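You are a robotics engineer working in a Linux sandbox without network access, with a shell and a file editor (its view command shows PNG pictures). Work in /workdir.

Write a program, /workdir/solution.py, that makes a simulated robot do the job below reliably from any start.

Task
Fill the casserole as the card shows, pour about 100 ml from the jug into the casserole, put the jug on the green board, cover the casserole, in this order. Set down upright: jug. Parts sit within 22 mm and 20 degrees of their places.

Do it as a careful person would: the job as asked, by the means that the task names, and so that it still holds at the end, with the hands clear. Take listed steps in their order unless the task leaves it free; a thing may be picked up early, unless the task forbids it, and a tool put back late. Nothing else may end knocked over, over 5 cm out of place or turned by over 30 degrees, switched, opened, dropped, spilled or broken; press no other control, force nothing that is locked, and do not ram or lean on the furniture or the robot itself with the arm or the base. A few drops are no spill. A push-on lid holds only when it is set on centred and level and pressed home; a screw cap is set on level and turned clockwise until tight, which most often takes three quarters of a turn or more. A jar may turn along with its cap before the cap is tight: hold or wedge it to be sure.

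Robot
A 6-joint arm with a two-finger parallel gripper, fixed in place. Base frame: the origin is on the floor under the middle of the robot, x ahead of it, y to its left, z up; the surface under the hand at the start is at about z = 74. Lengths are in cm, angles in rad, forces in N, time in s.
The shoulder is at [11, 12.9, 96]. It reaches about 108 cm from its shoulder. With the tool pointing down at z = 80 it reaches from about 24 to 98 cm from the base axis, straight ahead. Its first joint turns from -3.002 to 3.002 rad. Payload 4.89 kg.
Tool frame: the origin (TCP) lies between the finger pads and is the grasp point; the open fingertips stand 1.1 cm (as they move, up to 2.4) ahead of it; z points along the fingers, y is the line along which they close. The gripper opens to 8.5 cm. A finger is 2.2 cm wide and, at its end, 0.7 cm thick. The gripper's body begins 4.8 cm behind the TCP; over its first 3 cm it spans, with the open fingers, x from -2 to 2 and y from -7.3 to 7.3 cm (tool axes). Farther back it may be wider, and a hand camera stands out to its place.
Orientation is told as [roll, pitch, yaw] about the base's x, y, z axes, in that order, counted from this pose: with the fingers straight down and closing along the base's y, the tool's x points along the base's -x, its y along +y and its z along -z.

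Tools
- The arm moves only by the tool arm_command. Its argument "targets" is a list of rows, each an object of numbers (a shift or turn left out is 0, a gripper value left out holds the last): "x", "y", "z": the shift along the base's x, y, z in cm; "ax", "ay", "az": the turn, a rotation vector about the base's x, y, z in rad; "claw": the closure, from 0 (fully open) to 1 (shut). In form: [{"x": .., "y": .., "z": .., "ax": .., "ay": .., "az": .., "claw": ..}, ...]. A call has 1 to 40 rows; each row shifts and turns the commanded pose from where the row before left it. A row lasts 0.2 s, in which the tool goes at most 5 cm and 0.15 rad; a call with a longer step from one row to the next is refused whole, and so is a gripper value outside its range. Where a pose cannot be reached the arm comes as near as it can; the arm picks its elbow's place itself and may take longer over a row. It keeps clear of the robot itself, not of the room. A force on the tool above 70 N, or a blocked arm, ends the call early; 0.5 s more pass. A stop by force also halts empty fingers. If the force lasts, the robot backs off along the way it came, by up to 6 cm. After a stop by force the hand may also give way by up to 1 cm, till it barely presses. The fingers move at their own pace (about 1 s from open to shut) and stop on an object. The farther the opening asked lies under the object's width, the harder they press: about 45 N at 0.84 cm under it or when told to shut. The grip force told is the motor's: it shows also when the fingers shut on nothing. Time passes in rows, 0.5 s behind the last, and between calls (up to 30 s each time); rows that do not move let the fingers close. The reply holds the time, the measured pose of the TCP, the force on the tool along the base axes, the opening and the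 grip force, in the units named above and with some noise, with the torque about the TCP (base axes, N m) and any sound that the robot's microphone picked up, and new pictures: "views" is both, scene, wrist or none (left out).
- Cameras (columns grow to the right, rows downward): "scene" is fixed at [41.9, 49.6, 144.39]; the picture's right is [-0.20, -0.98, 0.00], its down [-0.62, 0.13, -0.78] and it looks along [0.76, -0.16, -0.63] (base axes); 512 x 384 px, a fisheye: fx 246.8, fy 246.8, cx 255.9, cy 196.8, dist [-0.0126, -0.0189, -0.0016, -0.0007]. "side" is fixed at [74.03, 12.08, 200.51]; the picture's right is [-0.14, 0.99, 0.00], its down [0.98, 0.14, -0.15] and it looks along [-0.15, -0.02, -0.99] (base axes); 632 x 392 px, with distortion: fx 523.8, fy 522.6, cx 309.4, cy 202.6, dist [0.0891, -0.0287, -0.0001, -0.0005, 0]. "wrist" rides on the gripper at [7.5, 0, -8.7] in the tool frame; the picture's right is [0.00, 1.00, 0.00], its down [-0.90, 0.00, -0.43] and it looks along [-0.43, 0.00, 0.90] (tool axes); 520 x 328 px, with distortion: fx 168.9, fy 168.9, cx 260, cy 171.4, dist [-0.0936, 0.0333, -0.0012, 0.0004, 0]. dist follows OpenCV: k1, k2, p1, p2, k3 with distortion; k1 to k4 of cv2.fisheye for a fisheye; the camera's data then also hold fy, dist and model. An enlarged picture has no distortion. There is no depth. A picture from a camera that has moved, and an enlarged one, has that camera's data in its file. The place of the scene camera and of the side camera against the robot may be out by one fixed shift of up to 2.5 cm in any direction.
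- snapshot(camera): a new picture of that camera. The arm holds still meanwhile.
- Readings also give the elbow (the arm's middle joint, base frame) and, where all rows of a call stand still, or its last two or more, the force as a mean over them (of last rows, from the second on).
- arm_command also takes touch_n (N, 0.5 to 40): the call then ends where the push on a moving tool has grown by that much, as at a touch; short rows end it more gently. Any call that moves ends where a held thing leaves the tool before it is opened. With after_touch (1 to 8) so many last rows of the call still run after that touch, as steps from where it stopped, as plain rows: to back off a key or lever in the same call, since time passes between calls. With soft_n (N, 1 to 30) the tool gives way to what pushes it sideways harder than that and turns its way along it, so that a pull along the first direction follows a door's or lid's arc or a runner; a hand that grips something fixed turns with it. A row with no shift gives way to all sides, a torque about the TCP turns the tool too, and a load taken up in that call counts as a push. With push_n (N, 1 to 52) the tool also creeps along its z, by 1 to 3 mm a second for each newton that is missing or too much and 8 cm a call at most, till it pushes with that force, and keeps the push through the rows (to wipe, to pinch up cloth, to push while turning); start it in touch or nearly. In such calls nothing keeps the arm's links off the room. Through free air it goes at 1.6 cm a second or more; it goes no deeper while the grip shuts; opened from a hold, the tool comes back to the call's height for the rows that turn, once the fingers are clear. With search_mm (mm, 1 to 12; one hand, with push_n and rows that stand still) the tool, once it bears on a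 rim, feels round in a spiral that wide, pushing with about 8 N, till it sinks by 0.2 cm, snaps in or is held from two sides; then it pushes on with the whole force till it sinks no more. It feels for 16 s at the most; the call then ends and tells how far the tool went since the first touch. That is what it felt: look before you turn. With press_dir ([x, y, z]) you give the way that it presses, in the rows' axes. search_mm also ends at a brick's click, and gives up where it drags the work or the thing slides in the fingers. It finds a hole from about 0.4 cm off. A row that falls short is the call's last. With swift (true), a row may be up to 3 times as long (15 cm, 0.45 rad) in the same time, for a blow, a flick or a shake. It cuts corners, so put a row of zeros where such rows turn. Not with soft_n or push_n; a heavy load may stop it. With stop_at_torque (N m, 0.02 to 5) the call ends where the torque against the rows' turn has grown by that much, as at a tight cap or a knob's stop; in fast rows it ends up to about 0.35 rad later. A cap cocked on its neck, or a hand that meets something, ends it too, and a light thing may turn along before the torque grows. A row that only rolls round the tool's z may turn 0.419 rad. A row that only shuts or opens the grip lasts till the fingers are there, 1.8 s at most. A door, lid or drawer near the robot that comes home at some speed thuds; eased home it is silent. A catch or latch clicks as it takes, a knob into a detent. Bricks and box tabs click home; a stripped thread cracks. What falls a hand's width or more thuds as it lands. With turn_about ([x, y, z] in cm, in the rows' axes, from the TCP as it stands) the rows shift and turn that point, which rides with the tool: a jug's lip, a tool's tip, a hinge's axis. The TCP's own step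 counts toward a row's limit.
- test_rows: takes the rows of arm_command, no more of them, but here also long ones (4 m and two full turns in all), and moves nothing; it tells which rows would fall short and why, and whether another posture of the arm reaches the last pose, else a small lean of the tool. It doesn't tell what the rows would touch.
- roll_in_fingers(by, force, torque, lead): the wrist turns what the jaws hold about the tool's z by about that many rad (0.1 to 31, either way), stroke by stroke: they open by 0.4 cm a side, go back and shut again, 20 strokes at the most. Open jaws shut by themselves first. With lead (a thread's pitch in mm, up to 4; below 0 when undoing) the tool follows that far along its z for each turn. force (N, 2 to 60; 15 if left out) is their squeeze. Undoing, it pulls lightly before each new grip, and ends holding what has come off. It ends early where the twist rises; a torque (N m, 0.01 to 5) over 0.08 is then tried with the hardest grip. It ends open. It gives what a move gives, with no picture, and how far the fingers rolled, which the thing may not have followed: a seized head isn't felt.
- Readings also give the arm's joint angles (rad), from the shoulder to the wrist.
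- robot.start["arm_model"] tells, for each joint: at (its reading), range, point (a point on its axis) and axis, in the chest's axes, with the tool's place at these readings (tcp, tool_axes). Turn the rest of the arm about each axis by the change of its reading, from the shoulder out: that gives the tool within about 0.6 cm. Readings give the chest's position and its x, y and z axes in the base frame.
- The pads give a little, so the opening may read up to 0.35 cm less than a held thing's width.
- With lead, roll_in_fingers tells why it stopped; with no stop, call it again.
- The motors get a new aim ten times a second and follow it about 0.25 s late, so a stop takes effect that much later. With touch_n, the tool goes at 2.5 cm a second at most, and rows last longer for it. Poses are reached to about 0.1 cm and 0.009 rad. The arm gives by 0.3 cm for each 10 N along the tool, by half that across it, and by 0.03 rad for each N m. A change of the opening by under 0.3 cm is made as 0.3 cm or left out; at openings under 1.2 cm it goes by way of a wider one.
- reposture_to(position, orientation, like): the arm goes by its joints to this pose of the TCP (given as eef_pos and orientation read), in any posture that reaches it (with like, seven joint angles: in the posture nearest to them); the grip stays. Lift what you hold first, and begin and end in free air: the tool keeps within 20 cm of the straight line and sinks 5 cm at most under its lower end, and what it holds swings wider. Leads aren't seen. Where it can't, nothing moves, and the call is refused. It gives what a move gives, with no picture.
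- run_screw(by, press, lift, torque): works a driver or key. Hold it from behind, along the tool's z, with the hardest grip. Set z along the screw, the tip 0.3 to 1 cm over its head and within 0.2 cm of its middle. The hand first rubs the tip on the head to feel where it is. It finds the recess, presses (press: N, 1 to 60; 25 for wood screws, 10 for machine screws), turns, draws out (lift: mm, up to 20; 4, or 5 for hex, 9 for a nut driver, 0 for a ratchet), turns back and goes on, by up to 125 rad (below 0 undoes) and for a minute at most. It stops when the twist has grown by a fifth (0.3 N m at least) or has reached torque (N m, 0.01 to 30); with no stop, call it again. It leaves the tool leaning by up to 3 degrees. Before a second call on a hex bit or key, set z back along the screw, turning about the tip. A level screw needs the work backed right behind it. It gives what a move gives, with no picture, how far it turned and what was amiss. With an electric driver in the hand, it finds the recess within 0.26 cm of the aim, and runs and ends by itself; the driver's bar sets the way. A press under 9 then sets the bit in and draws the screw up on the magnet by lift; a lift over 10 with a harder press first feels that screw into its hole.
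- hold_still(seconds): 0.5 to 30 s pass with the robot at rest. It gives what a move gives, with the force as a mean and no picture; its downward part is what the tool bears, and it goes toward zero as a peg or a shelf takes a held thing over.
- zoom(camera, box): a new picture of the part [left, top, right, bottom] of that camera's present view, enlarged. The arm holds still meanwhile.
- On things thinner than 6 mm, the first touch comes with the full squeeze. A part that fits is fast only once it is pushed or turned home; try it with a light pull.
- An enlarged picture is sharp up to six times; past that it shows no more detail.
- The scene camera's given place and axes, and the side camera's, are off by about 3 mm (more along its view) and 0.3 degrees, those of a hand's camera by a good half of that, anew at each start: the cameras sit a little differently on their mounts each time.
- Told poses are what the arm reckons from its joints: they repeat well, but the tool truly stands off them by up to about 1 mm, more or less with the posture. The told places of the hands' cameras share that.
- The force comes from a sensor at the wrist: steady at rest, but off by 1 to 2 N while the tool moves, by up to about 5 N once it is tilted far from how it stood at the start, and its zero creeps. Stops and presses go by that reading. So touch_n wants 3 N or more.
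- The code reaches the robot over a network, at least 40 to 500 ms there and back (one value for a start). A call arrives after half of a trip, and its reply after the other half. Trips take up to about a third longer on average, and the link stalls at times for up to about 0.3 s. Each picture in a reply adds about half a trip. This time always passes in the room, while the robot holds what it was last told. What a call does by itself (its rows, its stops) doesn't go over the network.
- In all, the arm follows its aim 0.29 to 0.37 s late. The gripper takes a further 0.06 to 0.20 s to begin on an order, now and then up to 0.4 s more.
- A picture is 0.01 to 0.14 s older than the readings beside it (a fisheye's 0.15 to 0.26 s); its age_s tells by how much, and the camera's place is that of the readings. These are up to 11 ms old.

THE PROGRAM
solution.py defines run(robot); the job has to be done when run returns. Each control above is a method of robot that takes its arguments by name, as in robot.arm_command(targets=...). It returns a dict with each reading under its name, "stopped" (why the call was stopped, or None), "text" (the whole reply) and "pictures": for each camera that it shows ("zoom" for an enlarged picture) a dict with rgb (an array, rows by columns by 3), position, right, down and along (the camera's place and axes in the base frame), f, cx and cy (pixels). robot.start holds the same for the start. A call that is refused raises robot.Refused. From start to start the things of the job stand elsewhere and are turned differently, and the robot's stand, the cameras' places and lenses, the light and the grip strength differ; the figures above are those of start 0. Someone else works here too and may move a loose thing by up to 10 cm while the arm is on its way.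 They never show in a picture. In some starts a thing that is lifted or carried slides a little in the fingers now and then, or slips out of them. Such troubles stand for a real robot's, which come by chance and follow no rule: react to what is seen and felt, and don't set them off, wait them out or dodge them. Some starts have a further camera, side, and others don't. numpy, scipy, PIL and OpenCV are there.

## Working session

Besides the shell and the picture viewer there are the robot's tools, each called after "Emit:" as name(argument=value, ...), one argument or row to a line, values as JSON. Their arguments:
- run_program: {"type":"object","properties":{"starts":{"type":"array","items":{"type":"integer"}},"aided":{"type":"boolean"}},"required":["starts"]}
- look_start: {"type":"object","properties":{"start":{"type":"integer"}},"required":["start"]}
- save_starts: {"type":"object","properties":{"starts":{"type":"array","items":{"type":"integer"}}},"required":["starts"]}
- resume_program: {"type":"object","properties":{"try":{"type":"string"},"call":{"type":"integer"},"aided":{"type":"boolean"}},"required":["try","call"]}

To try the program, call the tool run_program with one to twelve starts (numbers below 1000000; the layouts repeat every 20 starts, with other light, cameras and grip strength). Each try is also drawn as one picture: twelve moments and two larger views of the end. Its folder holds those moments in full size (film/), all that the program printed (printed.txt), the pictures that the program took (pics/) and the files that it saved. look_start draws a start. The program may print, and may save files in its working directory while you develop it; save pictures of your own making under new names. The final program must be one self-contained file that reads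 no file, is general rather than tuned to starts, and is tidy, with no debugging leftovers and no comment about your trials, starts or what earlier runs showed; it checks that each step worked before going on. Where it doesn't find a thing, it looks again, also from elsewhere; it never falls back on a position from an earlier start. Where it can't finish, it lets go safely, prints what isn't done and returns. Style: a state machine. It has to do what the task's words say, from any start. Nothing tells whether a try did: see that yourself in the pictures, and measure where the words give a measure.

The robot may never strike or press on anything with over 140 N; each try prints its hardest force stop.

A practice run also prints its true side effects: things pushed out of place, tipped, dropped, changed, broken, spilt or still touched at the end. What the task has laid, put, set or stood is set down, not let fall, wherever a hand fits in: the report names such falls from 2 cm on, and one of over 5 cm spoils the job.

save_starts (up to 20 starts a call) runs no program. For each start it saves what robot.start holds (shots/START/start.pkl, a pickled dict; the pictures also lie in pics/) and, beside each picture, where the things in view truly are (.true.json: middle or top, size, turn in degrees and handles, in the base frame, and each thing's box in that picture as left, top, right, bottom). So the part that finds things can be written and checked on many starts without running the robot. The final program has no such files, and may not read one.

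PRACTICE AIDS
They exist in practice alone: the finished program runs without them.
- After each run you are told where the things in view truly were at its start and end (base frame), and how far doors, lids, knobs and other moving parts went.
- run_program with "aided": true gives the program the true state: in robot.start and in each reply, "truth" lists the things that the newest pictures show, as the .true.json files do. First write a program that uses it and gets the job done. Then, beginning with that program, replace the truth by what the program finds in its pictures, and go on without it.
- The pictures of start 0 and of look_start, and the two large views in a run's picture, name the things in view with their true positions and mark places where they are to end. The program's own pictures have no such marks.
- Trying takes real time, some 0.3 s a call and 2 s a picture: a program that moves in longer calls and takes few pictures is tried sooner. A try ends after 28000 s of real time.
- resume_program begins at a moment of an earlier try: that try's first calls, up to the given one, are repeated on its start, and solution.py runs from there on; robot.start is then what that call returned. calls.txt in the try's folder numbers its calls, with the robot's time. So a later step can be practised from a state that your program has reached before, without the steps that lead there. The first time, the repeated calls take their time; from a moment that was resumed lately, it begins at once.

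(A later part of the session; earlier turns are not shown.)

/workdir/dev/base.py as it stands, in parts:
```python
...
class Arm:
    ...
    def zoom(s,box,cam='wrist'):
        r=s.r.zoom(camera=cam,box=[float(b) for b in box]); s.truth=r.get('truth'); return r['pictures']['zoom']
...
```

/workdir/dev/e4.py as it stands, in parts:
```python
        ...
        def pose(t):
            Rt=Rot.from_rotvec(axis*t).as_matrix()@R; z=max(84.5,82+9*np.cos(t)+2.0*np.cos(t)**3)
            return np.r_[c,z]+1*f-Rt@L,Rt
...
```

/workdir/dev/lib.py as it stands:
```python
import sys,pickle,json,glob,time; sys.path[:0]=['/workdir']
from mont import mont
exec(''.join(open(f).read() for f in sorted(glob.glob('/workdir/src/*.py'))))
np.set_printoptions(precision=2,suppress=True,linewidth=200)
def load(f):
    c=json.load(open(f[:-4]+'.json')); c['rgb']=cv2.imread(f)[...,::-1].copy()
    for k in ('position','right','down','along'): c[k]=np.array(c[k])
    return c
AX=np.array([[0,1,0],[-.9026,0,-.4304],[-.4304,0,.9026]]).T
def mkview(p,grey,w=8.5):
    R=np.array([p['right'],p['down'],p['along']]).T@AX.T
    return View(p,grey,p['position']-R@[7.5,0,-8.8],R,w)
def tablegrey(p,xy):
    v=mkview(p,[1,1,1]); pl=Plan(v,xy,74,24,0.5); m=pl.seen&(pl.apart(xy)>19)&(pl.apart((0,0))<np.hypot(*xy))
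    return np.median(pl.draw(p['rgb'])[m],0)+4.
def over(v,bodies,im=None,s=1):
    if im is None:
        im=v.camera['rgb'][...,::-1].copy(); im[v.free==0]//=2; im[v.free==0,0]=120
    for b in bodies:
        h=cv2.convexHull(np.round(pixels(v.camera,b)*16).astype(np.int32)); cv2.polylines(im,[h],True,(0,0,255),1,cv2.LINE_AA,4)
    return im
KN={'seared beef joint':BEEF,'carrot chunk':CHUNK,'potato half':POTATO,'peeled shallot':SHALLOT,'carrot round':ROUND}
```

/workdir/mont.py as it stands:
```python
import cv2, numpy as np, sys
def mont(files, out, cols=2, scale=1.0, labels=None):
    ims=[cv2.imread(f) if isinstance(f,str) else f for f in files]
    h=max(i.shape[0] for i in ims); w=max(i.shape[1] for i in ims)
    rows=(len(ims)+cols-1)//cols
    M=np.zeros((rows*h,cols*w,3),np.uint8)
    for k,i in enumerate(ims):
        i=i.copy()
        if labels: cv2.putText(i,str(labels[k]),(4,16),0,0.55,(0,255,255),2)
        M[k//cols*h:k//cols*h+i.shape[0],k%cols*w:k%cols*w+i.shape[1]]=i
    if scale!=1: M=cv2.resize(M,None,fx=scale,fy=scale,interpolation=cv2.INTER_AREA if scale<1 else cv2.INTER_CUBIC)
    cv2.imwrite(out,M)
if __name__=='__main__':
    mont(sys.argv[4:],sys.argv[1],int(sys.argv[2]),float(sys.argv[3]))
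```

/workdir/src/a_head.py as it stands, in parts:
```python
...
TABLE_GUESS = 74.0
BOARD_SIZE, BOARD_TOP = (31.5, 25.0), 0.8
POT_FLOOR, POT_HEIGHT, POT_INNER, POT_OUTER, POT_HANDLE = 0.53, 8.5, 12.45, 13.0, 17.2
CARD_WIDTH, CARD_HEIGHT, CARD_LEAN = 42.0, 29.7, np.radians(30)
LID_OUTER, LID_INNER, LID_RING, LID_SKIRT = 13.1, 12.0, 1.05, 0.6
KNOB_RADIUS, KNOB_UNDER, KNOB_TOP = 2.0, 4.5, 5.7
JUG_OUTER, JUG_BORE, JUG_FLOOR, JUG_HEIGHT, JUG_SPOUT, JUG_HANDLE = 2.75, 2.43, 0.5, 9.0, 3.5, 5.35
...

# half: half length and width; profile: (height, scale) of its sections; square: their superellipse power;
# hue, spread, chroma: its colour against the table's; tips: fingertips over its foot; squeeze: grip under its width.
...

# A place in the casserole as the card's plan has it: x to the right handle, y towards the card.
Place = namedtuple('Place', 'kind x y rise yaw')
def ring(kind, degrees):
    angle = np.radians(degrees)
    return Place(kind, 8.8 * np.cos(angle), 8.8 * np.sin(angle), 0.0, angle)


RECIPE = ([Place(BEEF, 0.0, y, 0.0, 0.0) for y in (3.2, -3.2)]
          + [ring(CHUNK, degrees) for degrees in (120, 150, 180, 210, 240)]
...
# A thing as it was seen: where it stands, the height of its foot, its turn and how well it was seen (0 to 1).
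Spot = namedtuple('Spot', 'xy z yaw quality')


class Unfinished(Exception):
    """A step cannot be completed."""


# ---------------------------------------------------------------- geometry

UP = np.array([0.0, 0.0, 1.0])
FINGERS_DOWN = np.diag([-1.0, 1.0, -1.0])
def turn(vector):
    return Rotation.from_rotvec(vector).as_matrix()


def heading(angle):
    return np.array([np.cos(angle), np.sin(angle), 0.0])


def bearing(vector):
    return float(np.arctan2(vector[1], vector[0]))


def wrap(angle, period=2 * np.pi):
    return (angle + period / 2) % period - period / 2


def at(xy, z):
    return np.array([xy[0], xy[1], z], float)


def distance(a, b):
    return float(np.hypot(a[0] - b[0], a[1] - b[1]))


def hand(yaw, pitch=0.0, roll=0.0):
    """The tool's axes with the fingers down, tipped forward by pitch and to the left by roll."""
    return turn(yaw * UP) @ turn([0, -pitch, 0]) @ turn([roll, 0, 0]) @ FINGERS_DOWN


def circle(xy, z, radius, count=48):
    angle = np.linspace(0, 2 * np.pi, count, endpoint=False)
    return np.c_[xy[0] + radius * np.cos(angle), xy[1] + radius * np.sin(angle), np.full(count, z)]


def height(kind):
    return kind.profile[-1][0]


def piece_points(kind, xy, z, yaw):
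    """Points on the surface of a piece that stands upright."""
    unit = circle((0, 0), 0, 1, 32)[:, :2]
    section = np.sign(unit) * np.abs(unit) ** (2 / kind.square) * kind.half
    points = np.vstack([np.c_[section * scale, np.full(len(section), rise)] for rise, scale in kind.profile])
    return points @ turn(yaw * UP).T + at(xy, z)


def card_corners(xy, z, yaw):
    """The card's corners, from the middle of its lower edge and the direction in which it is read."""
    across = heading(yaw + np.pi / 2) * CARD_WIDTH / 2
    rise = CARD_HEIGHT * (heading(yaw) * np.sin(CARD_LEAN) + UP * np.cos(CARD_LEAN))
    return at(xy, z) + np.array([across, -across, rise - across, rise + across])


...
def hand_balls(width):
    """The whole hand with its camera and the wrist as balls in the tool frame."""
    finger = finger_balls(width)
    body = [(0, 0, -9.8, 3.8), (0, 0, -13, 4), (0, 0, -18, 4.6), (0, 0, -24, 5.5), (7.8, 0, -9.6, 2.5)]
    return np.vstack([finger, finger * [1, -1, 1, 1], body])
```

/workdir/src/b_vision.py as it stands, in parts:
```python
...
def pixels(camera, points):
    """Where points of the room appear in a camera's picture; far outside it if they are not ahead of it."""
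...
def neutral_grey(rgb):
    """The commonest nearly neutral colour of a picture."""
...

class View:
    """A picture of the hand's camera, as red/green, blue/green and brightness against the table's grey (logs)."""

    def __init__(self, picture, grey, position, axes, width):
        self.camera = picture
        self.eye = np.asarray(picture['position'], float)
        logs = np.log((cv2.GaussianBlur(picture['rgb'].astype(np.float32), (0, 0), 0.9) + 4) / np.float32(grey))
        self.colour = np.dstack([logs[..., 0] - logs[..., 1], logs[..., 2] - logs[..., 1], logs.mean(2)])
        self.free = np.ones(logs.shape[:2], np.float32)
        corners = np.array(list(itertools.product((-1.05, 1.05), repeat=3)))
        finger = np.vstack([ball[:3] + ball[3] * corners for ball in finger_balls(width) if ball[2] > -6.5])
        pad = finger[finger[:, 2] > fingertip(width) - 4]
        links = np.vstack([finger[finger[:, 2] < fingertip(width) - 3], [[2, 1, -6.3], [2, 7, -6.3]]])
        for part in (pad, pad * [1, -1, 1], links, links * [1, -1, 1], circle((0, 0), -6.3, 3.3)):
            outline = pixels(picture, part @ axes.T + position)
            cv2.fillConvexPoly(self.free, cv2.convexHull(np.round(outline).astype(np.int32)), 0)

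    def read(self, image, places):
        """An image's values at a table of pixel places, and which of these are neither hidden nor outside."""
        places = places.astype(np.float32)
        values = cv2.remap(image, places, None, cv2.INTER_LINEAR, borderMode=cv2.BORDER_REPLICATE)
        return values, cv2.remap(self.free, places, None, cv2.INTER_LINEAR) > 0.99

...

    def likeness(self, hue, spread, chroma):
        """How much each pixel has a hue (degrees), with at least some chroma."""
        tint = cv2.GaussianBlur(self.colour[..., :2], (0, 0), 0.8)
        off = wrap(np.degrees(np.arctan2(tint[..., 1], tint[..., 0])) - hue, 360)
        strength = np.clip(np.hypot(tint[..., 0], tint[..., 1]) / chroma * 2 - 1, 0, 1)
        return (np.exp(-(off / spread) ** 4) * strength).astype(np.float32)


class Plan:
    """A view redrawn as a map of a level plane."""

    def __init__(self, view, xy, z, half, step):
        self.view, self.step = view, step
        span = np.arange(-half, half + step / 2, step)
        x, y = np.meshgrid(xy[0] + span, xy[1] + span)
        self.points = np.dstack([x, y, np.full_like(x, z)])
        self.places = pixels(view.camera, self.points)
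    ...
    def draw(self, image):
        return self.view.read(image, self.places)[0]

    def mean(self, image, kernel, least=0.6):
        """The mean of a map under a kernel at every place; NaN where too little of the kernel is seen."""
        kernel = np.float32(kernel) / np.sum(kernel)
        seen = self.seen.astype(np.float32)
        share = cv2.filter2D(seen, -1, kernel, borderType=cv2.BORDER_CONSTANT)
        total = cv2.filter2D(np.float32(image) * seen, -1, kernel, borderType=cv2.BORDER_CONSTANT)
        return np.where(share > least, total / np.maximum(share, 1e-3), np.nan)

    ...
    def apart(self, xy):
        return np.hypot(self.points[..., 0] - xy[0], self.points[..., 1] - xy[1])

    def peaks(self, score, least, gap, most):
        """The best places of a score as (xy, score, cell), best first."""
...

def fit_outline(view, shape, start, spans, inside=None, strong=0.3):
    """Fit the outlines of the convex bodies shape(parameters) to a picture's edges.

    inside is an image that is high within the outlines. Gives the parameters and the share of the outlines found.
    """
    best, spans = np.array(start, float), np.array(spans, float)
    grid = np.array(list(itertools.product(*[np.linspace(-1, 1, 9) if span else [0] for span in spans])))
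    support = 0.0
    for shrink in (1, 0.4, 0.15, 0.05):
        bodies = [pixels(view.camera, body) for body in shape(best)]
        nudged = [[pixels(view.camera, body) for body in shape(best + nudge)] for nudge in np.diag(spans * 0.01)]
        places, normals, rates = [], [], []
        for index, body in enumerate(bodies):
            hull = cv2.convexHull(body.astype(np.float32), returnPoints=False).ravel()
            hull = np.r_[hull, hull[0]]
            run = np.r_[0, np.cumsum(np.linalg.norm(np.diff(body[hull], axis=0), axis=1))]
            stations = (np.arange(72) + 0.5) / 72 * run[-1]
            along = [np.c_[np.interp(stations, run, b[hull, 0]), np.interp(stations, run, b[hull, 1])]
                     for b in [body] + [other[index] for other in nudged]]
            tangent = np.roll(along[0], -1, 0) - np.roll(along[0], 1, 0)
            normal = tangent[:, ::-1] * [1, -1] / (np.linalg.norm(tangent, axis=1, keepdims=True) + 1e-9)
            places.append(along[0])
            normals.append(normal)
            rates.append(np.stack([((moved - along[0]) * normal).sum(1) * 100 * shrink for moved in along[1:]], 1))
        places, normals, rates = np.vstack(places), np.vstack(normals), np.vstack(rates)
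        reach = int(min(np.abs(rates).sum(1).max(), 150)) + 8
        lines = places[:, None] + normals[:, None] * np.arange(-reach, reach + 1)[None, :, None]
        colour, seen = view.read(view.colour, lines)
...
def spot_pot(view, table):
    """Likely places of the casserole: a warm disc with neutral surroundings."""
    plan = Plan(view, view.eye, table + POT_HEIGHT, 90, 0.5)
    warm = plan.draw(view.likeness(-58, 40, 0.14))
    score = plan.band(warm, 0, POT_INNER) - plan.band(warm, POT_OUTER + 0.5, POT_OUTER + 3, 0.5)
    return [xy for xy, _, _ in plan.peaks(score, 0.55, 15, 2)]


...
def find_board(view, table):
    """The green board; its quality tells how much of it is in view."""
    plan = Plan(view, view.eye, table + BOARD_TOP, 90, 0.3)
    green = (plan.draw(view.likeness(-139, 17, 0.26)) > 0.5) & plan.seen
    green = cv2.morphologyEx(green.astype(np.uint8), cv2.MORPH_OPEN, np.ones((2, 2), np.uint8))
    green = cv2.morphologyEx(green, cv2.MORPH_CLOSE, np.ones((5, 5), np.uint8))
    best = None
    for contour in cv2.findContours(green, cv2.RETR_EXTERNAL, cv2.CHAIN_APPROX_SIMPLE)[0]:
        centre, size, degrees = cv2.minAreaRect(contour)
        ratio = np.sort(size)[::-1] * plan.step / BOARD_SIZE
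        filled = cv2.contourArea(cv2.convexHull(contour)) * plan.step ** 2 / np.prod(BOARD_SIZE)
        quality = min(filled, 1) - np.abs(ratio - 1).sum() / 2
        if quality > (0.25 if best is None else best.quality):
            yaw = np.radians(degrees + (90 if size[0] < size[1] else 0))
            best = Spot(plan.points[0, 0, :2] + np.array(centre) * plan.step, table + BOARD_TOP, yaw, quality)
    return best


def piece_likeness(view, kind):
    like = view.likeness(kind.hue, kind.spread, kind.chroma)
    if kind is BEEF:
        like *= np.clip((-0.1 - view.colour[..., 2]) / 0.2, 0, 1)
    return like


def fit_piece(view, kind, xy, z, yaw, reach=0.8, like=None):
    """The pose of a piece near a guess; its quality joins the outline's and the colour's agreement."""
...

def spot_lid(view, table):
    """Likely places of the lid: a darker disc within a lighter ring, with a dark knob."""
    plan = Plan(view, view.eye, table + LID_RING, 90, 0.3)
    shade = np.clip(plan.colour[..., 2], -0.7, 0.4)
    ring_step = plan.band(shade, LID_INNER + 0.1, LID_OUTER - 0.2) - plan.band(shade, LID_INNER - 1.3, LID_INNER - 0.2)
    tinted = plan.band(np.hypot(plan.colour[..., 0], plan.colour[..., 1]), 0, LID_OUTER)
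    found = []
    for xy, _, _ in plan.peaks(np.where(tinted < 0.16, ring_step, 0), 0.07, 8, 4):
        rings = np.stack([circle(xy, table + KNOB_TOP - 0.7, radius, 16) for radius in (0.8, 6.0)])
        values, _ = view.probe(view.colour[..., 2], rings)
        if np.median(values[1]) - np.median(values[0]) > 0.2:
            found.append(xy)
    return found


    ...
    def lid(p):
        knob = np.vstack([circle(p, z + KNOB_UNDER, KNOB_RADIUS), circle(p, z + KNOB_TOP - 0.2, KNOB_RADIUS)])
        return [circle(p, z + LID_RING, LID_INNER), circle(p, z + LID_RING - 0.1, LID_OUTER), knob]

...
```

```bash
cd /workdir && python - <<'E'
s=open('src/a_head.py').read()
a=s.index('# half: half length'); b=s.index("# A place in the casserole")
s=s[:a]+'''# A colour against the table's grey: hue and its spread (degrees), least chroma, range of chroma times brightness.
Colour = namedtuple('Colour', 'hue spread chroma vivid', defaults=((-1, 9),))
GREEN, WARM = Colour(-139, 17, .24), Colour(-58, 40, .13)
ORANGE = Colour(-41, 15, .6, (.22, 9))

# half: half length and width; profile: (height, scale) of its sections; square: their superellipse power;
# tips: the fingertips' height over its foot when it is taken; squeeze: how far under its width the grip is set.
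Kind = namedtuple('Kind', 'name half profile square colour tips squeeze oriented')
BEEF = Kind('beef joint', (5.0, 2.5), ((0, .9), (.9, 1), (2.8, 1), (3.8, .86)), 3.6,
            Colour(-27, 21, .15, (.02, .4)), 1.0, .6, True)
CHUNK = Kind('carrot chunk', (1.47, 1.47), ((0, 1), (2.8, .92)), 2, ORANGE, .5, .42, False)
POTATO = Kind('potato half', (1.9, 1.6), ((0, .95), (.5, 1), (1.1, .96), (1.7, .8), (2.2, .52), (2.5, .2)), 2,
              Colour(-79, 9, .42, (.1, 9)), .25, .45, True)
SHALLOT = Kind('shallot', (1.53, 1.53), ((0, .45), (.5, .82), (1, .97), (1.5, 1), (2.1, .9), (2.7, .62), (3.3, .18)), 2,
               Colour(26, 25, .28, (.02, 9)), .5, .43, False)
ROUND = Kind('carrot round', (1.83, 1.83), ((0, 1), (1.2, .98)), 2, ORANGE, .25, .42, False)
HERB = Kind('herb bundle', (3.2, .85), ((0, .9), (.9, 1)), 3, Colour(-99, 13, .25, (.02, 9)), .25, .35, True)
KINDS = (BEEF, CHUNK, POTATO, SHALLOT, ROUND, HERB)

'''+s[b:]
s=s.replace("8.8 * np.cos(angle), 8.8 * np.sin(angle)","8.9 * np.cos(angle), 8.9 * np.sin(angle)")
s=s.replace('''Spot = namedtuple('Spot', 'xy z yaw quality')
''','''Spot = namedtuple('Spot', 'xy z yaw quality')
Piece = namedtuple('Piece', 'kind xy z yaw quality')
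# The TCP's place and the hand's heading; with the fingers down, pitch tips them forward and roll to the left.
Pose = namedtuple('Pose', 'xyz yaw pitch roll', defaults=(0.0, 0.0))
''')
a=s.index('def hand('); b=s.index('def circle')
s=s[:a]+'''def tool_axes(pose):
    return Rotation.from_euler('ZXY', [pose.yaw, pose.roll, -pose.pitch]).as_matrix() @ FINGERS_DOWN


def shifted(pose, shift):
    return pose._replace(xyz=pose.xyz + shift)


def between(first, last, part):
    return Pose(*[a + (b - a) * part for a, b in zip(first, last)])


'''+s[b:]
open('src/a_head.py','w').write(s)

s=open('src/b_vision.py').read()
a=s.index('    def likeness'); b=s.index('class Plan')
s=s[:a]+'''    def likeness(self, colour):
        """How much each pixel has a colour."""
        if colour not in self.likenesses:
            red, blue, shade = cv2.split(cv2.GaussianBlur(self.colour, (0, 0), 0.8))
            off, chroma = wrap(np.degrees(np.arctan2(blue, red)) - colour.hue, 360), np.hypot(red, blue)
            vivid = chroma * np.exp(shade)
            margins = [chroma / colour.chroma * 3 - 2, (vivid - colour.vivid[0]) / 0.08, (colour.vivid[1] - vivid) / 0.08]
            self.likenesses[colour] = np.float32(np.exp(-(off / colour.spread) ** 4) * np.clip(np.min(margins, 0), 0, 1))
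        return self.likenesses[colour]


'''+s[b:]
s=s.replace("        self.camera = picture\n","        self.camera, self.likenesses = picture, {}\n")
s=s.replace("view.likeness(-58, 40, 0.14)","view.likeness(WARM)").replace("view.likeness(-139, 17, 0.26)","view.likeness(GREEN)")
a=s.index('def piece_likeness'); b=s.index('def spot_lid')
s=s[:a]+'''def fit_piece(view, kind, xy, z, yaw, reach=0.8):
    """The pose of an upright piece near a guess; its quality joins the outline's and the colour's agreement."""
    like = view.likeness(kind.colour)
    swing = 0.0 if not kind.oriented else 1.6 if kind is POTATO else 0.35
    found = [xy[0], xy[1], yaw]
    for spans in ([reach, reach, swing], [0.2, 0.2, swing / 3]):
        found, support = fit_outline(view, lambda p: [piece_points(kind, p, z, p[2])], found, spans, like)
    outline = stations(pixels(view.camera, piece_points(kind, found, z, found[2])))[0]
    scales = np.array([0.3, 0.5, 0.7, 0.85, 1.13, 1.22])[:, None, None]
    values, seen = view.read(like, outline.mean(0) + (outline - outline.mean(0)) * scales)
    if seen[:4].mean() < 0.7:
        return Piece(kind, found[:2], z, found[2], 0.0)
    contrast = values[:4][seen[:4]].mean() - (values[4:] * seen[4:]).mean()
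    return Piece(kind, found[:2], z, found[2], float(max(contrast, 0) * (1 + support) / 2))


def find_pieces(view, xy, half, ground, kinds=KINDS):
    """The pieces within a distance of a place, best first; ground(kind, xy) tells how high they stand."""
    found = []
    for kind in kinds:
        plan = Plan(view, xy, ground(kind, xy) + height(kind) / 2, half + 7, 0.2)
        drawn = plan.draw(view.likeness(kind.colour))
        count = int((kind.half[0] + 2) / plan.step)
        cells = np.dstack(np.mgrid[-count:count + 1, -count:count + 1][::-1]) * plan.step
        yaws = np.radians(np.arange(0, 180, 15)) if kind.half[0] > 1.5 * kind.half[1] else [0.0]
        scores = []
        for yaw in yaws:
            local = np.abs(cells @ turn(yaw * UP)[:2, :2])
            within, gap, around = [((local / (np.array(kind.half) + grow)) ** kind.square).sum(2) < 1
                                   for grow in (-0.2, 0.5, 1.3)]
            scores.append(np.nan_to_num(plan.mean(drawn, within) - plan.mean(drawn, around & ~gap, 0.4)))
        score = np.where(plan.apart(xy) < half, np.max(scores, 0), 0)
        for place, _, cell in plan.peaks(score, 0.25, 1.2 * kind.half[0] + 0.5, 9):
            found.append(fit_piece(view, kind, place, ground(kind, place), yaws[np.argmax([s[cell] for s in scores])]))
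    kept = []
    for piece in sorted(found, key=lambda piece: -piece.quality):
        rivals = [other for other in kept if abs(other.z - piece.z) < 1.5]
        if piece.quality > 0.4 and all(piece_gap(other, at(piece.xy, other.z)) > 0.5 for other in rivals):
            kept.append(piece)
    return kept


'''+s[b:]
s=s.replace('''def fit_outline(''','''def stations(points, *others):
    """Evenly spaced places round the hull of points in a picture, and the matching places of moved copies."""
    hull = cv2.convexHull(points.astype(np.float32), returnPoints=False).ravel()
    hull = np.r_[hull, hull[0]]
    run = np.r_[0, np.cumsum(np.linalg.norm(np.diff(points[hull], axis=0), axis=1))]
    marks = (np.arange(72) + 0.5) / 72 * run[-1]
    return [np.c_[np.interp(marks, run, copy[hull, 0]), np.interp(marks, run, copy[hull, 1])] for copy in (points, *others)]


def fit_outline(''')
a=s.index('            hull = cv2.convexHull(body.astype'); b=s.index('            tangent =')
s=s[:a]+"            along = stations(body, *[other[index] for other in nudged])\n"+s[b:]
open('src/b_vision.py','w').write(s)

s=open('src/a_head.py').read()
s=s.replace('''def card_corners''','''def block_gap(points, xy, low, high, half, yaw=0.0, corner=None):
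    """How far points lie outside an upright block with rounded corners; below zero within it."""
    corner = half[1] if corner is None else corner
    flat = np.abs((points[..., :2] - xy) @ turn(yaw * UP)[:2, :2]) - np.array(half) + corner
    aside = np.linalg.norm(np.maximum(flat, 0), axis=-1) + np.minimum(flat.max(-1), 0) - corner
    return corner_gap(aside, np.maximum(low - points[..., 2], points[..., 2] - high))


def corner_gap(aside, above):
    return np.hypot(np.maximum(aside, 0), np.maximum(above, 0)) + np.minimum(np.maximum(aside, above), 0)


def piece_gap(piece, points):
    kind = piece.kind
    return block_gap(points, piece.xy, piece.z, piece.z + height(kind), kind.half, piece.yaw, min(kind.half[1], 1.9))


def card_corners''')
open('src/a_head.py','w').write(s)
E
cat > dev/t7.py <<'E'
exec(open('dev/lib.py').read())
for i in range(10):
    d=pickle.load(open(f'runs/004_start{i}/data.pkl','rb')); pot=[t for t in d['truth'] if t['name']=='casserole'][0]; c=np.array(pot['centre'][:2])
    g=tablegrey(d['pot'],c); v=mkview(d['board'],g); b=find_board(v,74); t=time.time(); im=None; out=[]
    A=find_pieces(v,b.xy,20,lambda k,xy:74.8)
    for kind in KINDS:
        T=[x for x in d['truth'] if KN.get(x['name']) is kind]
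        F=[f for f in A if f.kind is kind]
        e=[min((distance(f.xy,x['centre']),abs(np.degrees(wrap(f.yaw-np.radians(x['yaw']),np.pi)))) for x in T) for f in F] if T else [(0,0)]
        e=[x for x in e if kind is not ROUND or x[0]<5] or [(0,0)]
        out.append('%s %d q%.2f e%.2f%s'%(kind.name.split()[-1][:4],len(F),min([f.quality for f in F]+[9]),max(x[0] for x in e),' y%.0f'%max(x[1] for x in e) if kind.oriented else ''))
    print(i,' | '.join(out),round(time.time()-t,1))
d=pickle.load(open('runs/005_start0/data.pkl','rb')); c=np.array([69.1,12.6]); g=tablegrey(d[0][1],c)
K={'beef':BEEF,'chunk':CHUNK,'potato':POTATO,'shallot':SHALLOT,'round':ROUND,'herb':HERB}
for tag,p,T,xyz,R,w in d[1:46]:
    v=View(p,g,xyz,R,w); k=K[tag.split('_')[0]]
    t=min([t for t in T if KN.get(t['name']) is k],key=lambda t:distance(t['centre'],xyz)); z=t['foot_top_z'][0]
    f=fit_piece(v,k,np.array(t['centre'][:2])+[.4,-.3],z,np.radians(t['yaw']+10))
    r={CHUNK:ROUND,ROUND:CHUNK}.get(k)
    print('%-15s'%tag,(f.xy-t['centre'][:2])@R[:2,:2],'%3.0f q%.2f'%(np.degrees(wrap(f.yaw-np.radians(t['yaw']),np.pi))*k.oriented,f.quality),'%.2f'%fit_piece(v,r,f.xy,z,0).quality if r else '    ',end='\n' if 'placed' in tag else ' | ')
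E
python dev/t7.py
```

```text
0 join 1 q0.89 e0.23 y4 | chun 5 q0.81 e0.35 | half 5 q0.98 e0.22 y8 | shal 2 q1.00 e0.27 | roun 2 q0.79 e0.19 | bund 1 q0.85 e0.00 y0 1.5
1 join 2 q0.88 e0.51 y3 | chun 5 q0.90 e0.32 | half 5 q0.84 e0.29 y85 | shal 2 q1.00 e0.23 | roun 2 q0.80 e0.35 | bund 1 q0.85 e0.00 y0 1.3
2 join 2 q0.83 e0.32 y3 | chun 5 q0.83 e0.24 | half 5 q0.68 e0.30 y10 | shal 2 q1.00 e0.15 | roun 2 q0.70 e0.33 | bund 1 q0.81 e0.00 y0 1.4
3 join 0 q9.00 e0.00 y0 | chun 5 q0.95 e0.32 | half 5 q0.99 e0.22 y17 | shal 2 q1.00 e0.07 | roun 2 q0.93 e0.12 | bund 1 q0.83 e0.00 y0 1.6
4 join 1 q0.94 e0.19 y8 | chun 5 q0.96 e0.32 | half 5 q0.99 e0.23 y7 | shal 2 q1.00 e0.23 | roun 2 q0.52 e0.23 | bund 1 q0.83 e0.00 y0 1.7
5 join 2 q0.78 e0.23 y4 | chun 4 q0.93 e0.34 | half 5 q0.99 e0.22 y3 | shal 2 q1.00 e0.13 | roun 2 q0.90 e0.15 | bund 1 q0.78 e0.00 y0 1.4
6 join 2 q0.83 e0.34 y3 | chun 5 q0.97 e0.19 | half 5 q0.81 e0.19 y83 | shal 2 q1.00 e0.09 | roun 2 q0.96 e0.17 | bund 1 q0.86 e0.00 y0 1.1
7 join 1 q0.88 e0.19 y0 | chun 5 q0.87 e0.22 | half 5 q0.99 e0.14 y10 | shal 2 q1.00 e0.08 | roun 2 q0.76 e0.14 | bund 1 q0.83 e0.00 y0 1.1
8 join 1 q0.91 e0.43 y2 | chun 5 q0.95 e0.51 | half 5 q0.86 e0.50 y80 | shal 2 q1.00 e0.42 | roun 2 q0.92 e0.40 | bund 1 q0.85 e0.00 y0 1.1
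9 join 2 q0.84 e0.52 y3 | chun 5 q0.92 e0.37 | half 5 q0.99 e0.27 y12 | shal 2 q0.99 e0.37 | roun 2 q0.57 e0.23 | bund 1 q0.88 e0.00 y0 1.3
beef_hover      [-0.23 -0.03]  -0 q0.92      | beef_held       [-0.35 -0.07]  -0 q0.76      | beef_placed     [-0.19 -0.01]   2 q0.86     
beef_hover      [-0.29 -0.03]   1 q0.87      | beef_held       [-0.3  0. ]   1 q0.62      | beef_placed     [-0.23 -0.15]  -2 q0.86     
chunk_hover     [-0.1  -0.09]   0 q0.97 0.81 | chunk_held      [-0.16 -0.02]   0 q0.57 0.48 | chunk_placed    [ 0.01 -0.02]   0 q0.84 0.76
chunk_hover     [-0.14 -0.  ]   0 q0.94 0.75 | chunk_held      [-0.08  0.02]   0 q0.41 0.44 | chunk_placed    [-0.03 -0.08]   0 q0.88 0.84
chunk_hover     [-0.15 -0.03]   0 q0.83 0.67 | chunk_held      [-0.15 -0.03]   0 q0.33 0.34 | chunk_placed    [-0.1   0.01]   0 q0.85 0.77
chunk_hover     [-0.13  0.01]   0 q0.62 0.53 | chunk_held      [-0.22 -0.01]   0 q0.50 0.42 | chunk_placed    [-0.16 -0.17]   0 q0.72 0.63
chunk_hover     [-0.06 -0.04]   0 q0.97 0.83 | chunk_held      [-0.11 -0.01]   0 q0.51 0.44 | chunk_placed    [-0.05 -0.08]   0 q0.91 0.81
potato_hover    [-0.21 -0.03]   1 q0.98      | potato_held     [ 0.04 -0.2 ] -31 q0.83      | potato_placed   [-0.29 -0.08]   1 q0.96     
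potato_hover    [-0.24  0.01]  -3 q0.99      | potato_held     [0.06 0.21]  34 q0.78      | potato_placed   [-0.18 -0.13]   3 q0.96     
potato_hover    [-0.2   0.03]   1 q0.99      | potato_held     [-0.04  0.17]  36 q0.76      | potato_placed   [-0.18 -0.07]  10 q0.95     
potato_hover    [-0.15 -0.06]   7 q0.96      | potato_held     [0.05 0.19]  29 q0.92      | potato_placed   [-0.18 -0.09]   3 q0.94     
potato_hover    [-0.27 -0.03]   3 q0.99      | potato_held     [-0.06  0.04]   8 q0.84      | potato_placed   [-0.39 -0.04]   3 q0.81     
shallot_hover   [-0.09 -0.07]   0 q1.00      | shallot_held    [ 0.04 -0.04]   0 q0.90      | shallot_placed  [-0.08 -0.02]   0 q0.93     
shallot_hover   [-0.1  -0.03]   0 q1.00      | shallot_held    [0.01 0.03]   0 q0.91      | shallot_placed  [-0.2  -0.09]   0 q0.95     
round_hover     [-0.12 -0.09]   0 q0.94 0.68 | round_held      [-0.12  0.03]   0 q0.59 0.34 | round_placed    [-0.02  0.  ]   0 q0.92 0.51
```

```bash
cd /workdir && python - <<'E'
s=open('src/a_head.py').read()
s=s.replace("ORANGE = Colour(-41, 15, .6, (.22, 9))","ORANGE = Colour(-39, 17, .52, (.22, 9))")
s=s.replace("Colour(-27, 21, .15, (.02, .4)), 1.0, .6, True)","Colour(-27, 21, .15, (.02, .4)), 1.2, .6, True)")
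s=s.replace("for y in (3.2, -3.2)","for y in (3.3, -3.3)")
s=s.replace('''    """A step cannot be completed."""
''','''    """A step cannot be completed."""


class Disturbed(Exception):
    """A step did not go as planned; the job takes stock and tries again."""
''')
open('src/a_head.py','w').write(s)
s=open('src/b_vision.py').read()
s=s.replace('''    swing = 0.0 if not kind.oriented else 1.6 if kind is POTATO else 0.35
    found = [xy[0], xy[1], yaw]
''','''    swing = 0.45 if kind.oriented else 0.0
    found = [xy[0], xy[1], yaw]
''')
s=s.replace("scales = np.array([0.3, 0.5, 0.7, 0.85, 1.13, 1.22])[:, None, None]","scales = np.array([0.35, 0.65, 0.82, 0.92, 1.1, 1.2])[:, None, None]")
s=s.replace('''            found.append(fit_piece(view, kind, place, ground(kind, place), yaws[np.argmax([s[cell] for s in scores])]))
''','''            turns = np.radians([0, 45, 90, 135]) if kind is POTATO else [yaws[np.argmax([s[cell] for s in scores])]]
            found += [fit_piece(view, kind, place, ground(kind, place), yaw) for yaw in turns]
''')
s=s.replace('''class View:''','''def table_grey(view, pot):
    """The colour of the bare table on the robot's side of the casserole."""
    plan = Plan(view, pot.xy, pot.z, 26, 0.5)
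    bare = plan.seen & (plan.apart(pot.xy) > 19) & (plan.apart((0, 0)) < np.hypot(*pot.xy) + 5)
    bare &= np.hypot(plan.colour[..., 0], plan.colour[..., 1]) < 0.15
    return np.median(plan.draw(view.camera['rgb'])[bare], 0) + 4.0 if bare.sum() > 100 else None


class View:''')
open('src/b_vision.py','w').write(s)
E
cat > src/c_motion.py <<'E'


# ---------------------------------------------------------------- the arm

class Arm:
    """The robot's controls in terms of poses and openings, with the latest readings."""

    def __init__(self, robot):
        self.robot = robot
        self.note(robot.start)
        self.opening = self.asked = self.width
        self.lens = robot.start['pictures']['wrist']
        self.mount = self.axes.T @ np.column_stack([self.lens['position'] - self.pose.xyz, self.lens['right'],
                                                    self.lens['down'], self.lens['along']])
        self.grey = neutral_grey(self.lens['rgb'])
        model = robot.start['arm_model']
        points, axes = np.array(model['point']), np.array(model['axis'])
        self.link = abs((points[6] - points[5]) @ axes[5])
        centre = points[5] + axes[5] * ((points[6] - points[5]) @ axes[5])
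        self.base = points[0] + robot.start['chest position']
        self.length = np.linalg.norm(model['tcp'] - centre)
        self.offset = (centre - points[0]) @ axes[1]
        self.stretch = sum(np.linalg.norm(np.cross(points[b] - points[a], axes[1])) for a, b in ((1, 3), (3, 4)))
        self.twist_limit = model['range'][6][1] - 0.08

    def note(self, reply):
        self.axes = Rotation.from_euler('xyz', reply['orientation']).as_matrix() @ FINGERS_DOWN
        yaw, roll, pitch = Rotation.from_matrix(self.axes @ FINGERS_DOWN).as_euler('ZXY')
        wound = reply['joint angles'][0] - reply['joint angles'][-1]
        self.pose = Pose(np.array(reply['eef_pos'], float), wound + wrap(yaw - wound), -pitch, roll)
        self.width, self.squeeze = reply['grip_width'], reply['gripper_force']
        self.force = np.array(reply['ft_force'], float)
        return reply['stopped']

    def azimuth(self, xy):
        return bearing(at(xy, 0) - self.base)

    def wrist(self, pose):
        """The wrist's three corners at a pose, and whether the arm gets there with some room to spare."""
        axes = tool_axes(pose)
        centre = pose.xyz - self.length * axes[:, 2]
        radius = max(distance(centre, self.base), self.offset)
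        slew = self.azimuth(centre) - np.arcsin(self.offset / radius)
        side = heading(slew + np.pi / 2)
        link = np.cross(axes[:, 2], side)
        bend = np.linalg.norm(link)
        corner = centre - self.link * link / max(bend, 1e-6)
        forearm = corner - self.offset * side
        twist = np.arctan2(-link @ axes[:, 1], -link @ axes[:, 0])
        twist = pose.yaw - slew + wrap(twist - pose.yaw + slew)
        reached = (22 < np.linalg.norm(forearm - self.base) < self.stretch - 0.7 and bend > 0.45
                   and abs(twist) < self.twist_limit)
        return np.array([centre, corner, forearm]), reached

    def reaches(self, *poses):
        return all(self.wrist(pose)[1] for pose in poses)

    def balls(self, pose, width, load=()):
        """The hand, the wrist and a load (balls in the tool frame) as balls in the room."""
        own = np.vstack([hand_balls(width), *load])
        return np.vstack([np.c_[own[:, :3] @ tool_axes(pose).T + pose.xyz, own[:, 3]],
                          np.c_[self.wrist(pose)[0], np.full(3, 6.0)]])

    def follow(self, poses, width=None, rest=1, **options):
        """Go through poses that lie a row apart. Tells why the arm stopped early, if it did."""
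        rows, xyz, axes = [], self.pose.xyz, self.axes
        for pose in poses:
            step = np.r_[pose.xyz - xyz, Rotation.from_matrix(tool_axes(pose) @ axes.T).as_rotvec()]
            rows.append(dict(zip(('x', 'y', 'z', 'ax', 'ay', 'az'), map(float, step))))
            xyz, axes = pose.xyz, tool_axes(pose)
        if width is not None:
            rows[0].update(self.claw(width))
        rows += [{'x': 0.0}] * rest
        for first in range(0, len(rows), 40):
            stopped = self.note(self.robot.arm_command(targets=rows[first:first + 40], **options))
            if stopped:
                return stopped
        return None

    def move(self, *poses, step=4.5, width=None, gently=False):
        """Go through free air along straight lines."""
        stopped = self.follow(path([self.pose, *poses], step, gently), width)
        if stopped or np.linalg.norm(self.pose.xyz - poses[-1].xyz) > 1.5:
            raise Disturbed(f'the arm did not get there ({stopped})')

    def feel(self, pose, step=0.2, force=3.0):
        """Go slowly towards a pose. Tells whether something was touched on the way."""
        return bool(self.follow(path([self.pose, pose], step), rest=0, touch_n=force))

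    def claw(self, width):
        self.asked = float(np.clip(width, 0, self.opening))
        return {'claw': 1 - self.asked / self.opening}

    def grip(self, width):
        self.note(self.robot.arm_command(targets=[self.claw(width), {'x': 0.0}]))

    def holds(self):
        return self.squeeze > 2 and self.width > self.asked + 0.05

    def view(self, picture):
        return View(picture, self.grey, self.pose.xyz, self.axes, self.width)

    def overview(self):
        return self.view(self.robot.snapshot(camera='wrist')['pictures']['wrist'])

    def look(self, points):
        """An enlarged view of the part of the room that the points span."""
        place, right, down, along = (self.axes @ self.mount).T
        camera = dict(self.lens, position=self.pose.xyz + place, right=right, down=down, along=along)
        spots, size = pixels(camera, points), np.array(self.lens['rgb'].shape[1::-1])
        low, high = np.clip(spots.min(0), 0, size), np.clip(spots.max(0), 0, size)
        if (high - low).min() < 10:
            return self.overview()
        half = np.maximum((high - low) / 2, size / 12)
        middle = np.clip((low + high) / 2, half, size - half)
        box = [float(edge) for edge in np.r_[middle - half, middle + half]]
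        return self.view(self.robot.zoom(camera='wrist', box=box)['pictures']['zoom'])

    def overhead(self, xy, z, back=0.0, pitch=0.0, yaw=None):
        """The pose with the camera at height z, a little back from a place and no farther out than the arm reaches."""
        outward = self.azimuth(xy)
        pose = Pose(at(xy, z), outward if yaw is None else yaw, pitch)
        pose = shifted(pose, -back * heading(pose.yaw) - tool_axes(pose) @ self.mount[:, 0])
        for _ in range(40):
            if self.reaches(pose) or distance(pose.xyz, self.base) < 50:
                break
            pose = shifted(pose, -heading(outward))
        return pose


def path(poses, step, gently=False):
    """Straight lines through poses, cut into rows; gently starts and ends each line slowly."""
    rows = []
    for first, last in zip(poses, poses[1:]):
        angle = np.linalg.norm([abs(last.yaw - first.yaw) + abs(last.roll - first.roll) / 2, last.pitch - first.pitch,
                                last.roll - first.roll])
        count = max(np.linalg.norm(last.xyz - first.xyz) / step, angle / min(0.135, 0.06 * step), 1e-3)
        count = int(np.ceil(1.6 * count + 3 if gently else count))
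        parts = np.arange(1, count + 1) / count
        rows += [between(first, last, part) for part in ((1 - np.cos(np.pi * parts)) / 2 if gently else parts)]
    return rows


# ---------------------------------------------------------------- the room

class Room:
    """Where the things were last seen, and how much room they leave."""

    def __init__(self):
        self.table = TABLE_GUESS
        self.pot = self.card = self.board = self.jug = self.lid = None
        self.loose, self.filled = [], []

    def goal(self, place):
        """A place of the recipe as the piece that is to stand there."""
        xy = self.pot.xy + (turn(self.pot.yaw * UP) @ [place.x, place.y, 0])[:2]
        return Piece(place.kind, xy, self.table + POT_FLOOR + place.rise, self.pot.yaw + place.yaw, 1.0)

    def in_pot(self, xy):
        return distance(xy, self.pot.xy) < POT_INNER

    def on_board(self, xy, margin=0.0):
        board = self.board
        return bool(board) and block_gap(at(xy, 0), board.xy, -99, 99, np.array(BOARD_SIZE) / 2, board.yaw, 0) < -margin

    def ground(self, kind, xy):
        """The height at which a piece would stand at a place."""
        if not self.in_pot(xy):
            return self.table + BOARD_TOP * self.on_board(xy)
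        joints = [self.goal(place) for place in self.filled if place.kind is BEEF and kind is not BEEF]
        return self.table + POT_FLOOR + height(BEEF) * any(piece_gap(joint, at(xy, joint.z + 2)) < 0 for joint in joints)

    def gap(self, balls, without=None):
        """The least distance between balls and the things, leaving out the one that is being handled."""
        points, table, pot = balls[:, :3], self.table, self.pot
        gaps = [points[:, 2] - table + 1.0]
        if pot:
            radius, rise = np.linalg.norm(points[:, :2] - pot.xy, axis=1), points[:, 2] - table
            wall = POT_INNER - np.clip(1 - rise / POT_HEIGHT, 0, 1)
            handles = block_gap(points, pot.xy, table + 6.4, table + 8, (POT_HANDLE, 4.4), pot.yaw or 0.0, 1)
            gaps += [corner_gap(np.maximum(wall - radius, radius - POT_OUTER), rise - POT_HEIGHT),
                     np.maximum(handles, POT_INNER - radius)]
        if self.card:
            ahead, aside, rise = ((points - at(self.card.xy, table)) @ turn(self.card.yaw * UP)).T
            face = rise * np.sin(CARD_LEAN) - ahead * np.cos(CARD_LEAN)
            gaps.append(corner_gap(np.abs(aside) - CARD_WIDTH / 2, np.maximum(face, rise - CARD_HEIGHT)) - 0.7)
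        if self.jug and without is not self.jug:
            gaps.append(block_gap(points, self.jug.xy, table, self.jug.z + JUG_HEIGHT, (JUG_HANDLE, JUG_HANDLE)))
        if self.lid and without is not self.lid:
            gaps += [block_gap(points, self.lid.xy, self.lid.z, self.lid.z + top, (radius, radius))
                     for radius, top in ((LID_OUTER, 1.5), (9, 3.0), (KNOB_RADIUS, KNOB_TOP))]
        pieces = self.loose + [self.goal(place) for place in self.filled]
        gaps += [piece_gap(piece, points) for piece in pieces if piece is not without]
        return float((np.min(gaps, 0) - balls[:, 3]).min())
E
python dev/t7.py | cut -c1-170 | awk 'NR<=10 || /chunk|round/'
cat > dev/t9.py <<'E'
exec(open('dev/lib.py').read())
class R: start=pickle.load(open('shots/0/start.pkl','rb'))
a=Arm(R); print(a.pose,a.link,a.base,a.length,a.offset,a.stretch,a.wrist(a.pose),a.mount)
m=R.start['arm_model']
def fk(q):
    T=np.eye(4)
    for p,ax,q0,qq in zip(m['point'],m['axis'],m['at'],q):
        if not any(ax): continue
        M=np.eye(4); M[:3,:3]=turn(np.array(ax)*(qq-q0)); M[:3,3]=p-M[:3,:3]@p; T=T@M
    return T[:3,:3]@m['tcp']+T[:3,3]+[0,0,96],T[:3,:3]@np.array(m['tool_axes']).T
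rng=np.random.default_rng(0)
for k in range(8):
    q=np.array(m['at'])+rng.uniform(-1,1,7)*[.8,.3,0,.3,.6,.6,2.6]; p,A=fk(q)
    a.note(dict(R.start,eef_pos=p,orientation=Rotation.from_matrix(A@FINGERS_DOWN).as_euler('xyz'),**{'joint angles':q}))
    axes=tool_axes(a.pose); c,ok=a.wrist(a.pose); link=(c[0]-c[1])/a.link
    print(q,np.abs(axes-A).max().round(4),ok,np.arctan2(-link@axes[:,1],-link@axes[:,0]).round(2),round(a.pose.yaw-q[0],2))
E
python dev/t9.py
```

```text
0 join 1 q0.81 e0.23 y2 | chun 5 q0.83 e0.35 | half 5 q0.97 e0.20 y10 | shal 2 q0.94 e0.27 | roun 2 q0.89 e0.19 | bund 1 q0.78 e0.00 y0 2.2
1 join 2 q0.80 e0.51 y2 | chun 5 q0.82 e0.34 | half 5 q0.97 e0.26 y4 | shal 2 q0.96 e0.23 | roun 2 q0.93 e0.35 | bund 1 q0.78 e0.00 y0 2.3
2 join 2 q0.73 e0.32 y3 | chun 5 q0.80 e0.24 | half 5 q0.78 e0.27 y6 | shal 2 q0.96 e0.15 | roun 2 q0.79 e0.34 | bund 1 q0.73 e0.00 y0 2.2
3 join 0 q9.00 e0.00 y0 | chun 5 q0.88 e0.37 | half 5 q0.97 e0.22 y4 | shal 2 q0.95 e0.07 | roun 2 q0.92 e0.12 | bund 1 q0.75 e0.00 y0 2.0
4 join 1 q0.86 e0.19 y7 | chun 5 q0.89 e0.38 | half 5 q0.98 e0.23 y3 | shal 2 q0.95 e0.23 | roun 2 q0.81 e0.30 | bund 1 q0.77 e0.00 y0 2.0
5 join 2 q0.70 e0.27 y6 | chun 5 q0.72 e0.34 | half 5 q0.97 e0.25 y4 | shal 2 q0.96 e0.13 | roun 2 q0.94 e0.15 | bund 1 q0.72 e0.00 y0 1.9
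6 join 2 q0.73 e0.30 y4 | chun 5 q0.93 e0.21 | half 5 q0.98 e0.17 y3 | shal 2 q0.95 e0.09 | roun 2 q0.96 e0.17 | bund 1 q0.80 e0.00 y0 2.1
7 join 1 q0.77 e0.23 y1 | chun 5 q0.81 e0.22 | half 5 q0.97 e0.14 y6 | shal 2 q0.94 e0.08 | roun 2 q0.94 e0.13 | bund 1 q0.75 e0.00 y0 2.1
8 join 1 q0.85 e0.43 y1 | chun 5 q0.87 e0.51 | half 5 q0.97 e0.50 y8 | shal 2 q0.96 e0.42 | roun 2 q0.96 e0.40 | bund 1 q0.78 e0.00 y0 2.4
9 join 2 q0.75 e0.52 y3 | chun 5 q0.85 e0.45 | half 5 q0.97 e0.29 y3 | shal 2 q0.92 e0.37 | roun 2 q0.86 e0.23 | bund 1 q0.81 e0.00 y0 2.8
chunk_hover     [-0.1  -0.09]   0 q0.96 0.78 | chunk_held      [-0.16 -0.02]   0 q0.63 0.48 | chunk_placed    [ 0.01 -0.02]   0 q0.74 0.66
chunk_hover     [-0.14 -0.  ]   0 q0.95 0.71 | chunk_held      [-0.07  0.  ]   0 q0.39 0.43 | chunk_placed    [-0.03 -0.08]   0 q0.79 0.74
chunk_hover     [-0.15 -0.03]   0 q0.91 0.66 | chunk_held      [-0.15 -0.03]   0 q0.36 0.36 | chunk_placed    [-0.1   0.01]   0 q0.78 0.66
chunk_hover     [-0.13  0.01]   0 q0.78 0.66 | chunk_held      [-0.19 -0.01]   0 q0.48 0.39 | chunk_placed    [-0.16 -0.08]   0 q0.70 0.59
chunk_hover     [-0.06 -0.04]   0 q0.95 0.77 | chunk_held      [-0.11 -0.01]   0 q0.63 0.45 | chunk_placed    [-0.05 -0.08]   0 q0.86 0.73
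round_hover     [-0.12 -0.09]   0 q0.97 0.64 | round_held      [-0.12  0.03]   0 q0.78 0.42 | round_placed    [-0.02  0.  ]   0 q0.87 0.48
Pose(xyz=array([ 59.57,  -6.34, 112.85]), yaw=np.float64(0.0020000000000000018), pitch=np.float64(-0.0), roll=np.float64(0.0)) 9.999832000000001 [ 5.99  0.01 95.99] 24.20500757980683 13.407299000000004 81.70264790135286 (array([[ 59.57,  -6.34, 137.06],
       [ 50.24,  -2.73, 137.06],
       [ 45.41, -15.24, 137.06]]), np.True_) [[ 7.49 -0.   -0.9  -0.43]
 [-0.06  1.    0.   -0.  ]
 [-8.81  0.   -0.43  0.9 ]]
[-0.15 -0.06  0.    1.24  1.98  2.07  0.18] 0.0 True -0.18 -0.49
[-0.    0.1   0.    1.72  1.01  2.   -2.8 ] 0.0 True 2.8 3.2
[-0.   -0.12  0.    1.56  1.36  1.48 -2.82] 0.0 True 2.82 2.82
[-0.97  0.18  0.    1.6   1.46  2.17  2.13] 0.0 True -2.13 -2.02
[-0.07  0.16  0.    1.47  1.17  1.84 -0.24] 0.0 True 0.24 0.33
[-0.67  0.06  0.    1.79  1.43  1.66 -1.3 ] 0.0 True 1.3 1.28
[-0.22 -0.02  0.    1.77  1.28  1.72 -2.53] 0.0 True 2.53 2.63
[ 0.16  0.25  0.    1.76  1.07  1.37 -2.19] 0.0 True 2.19 2.35
```

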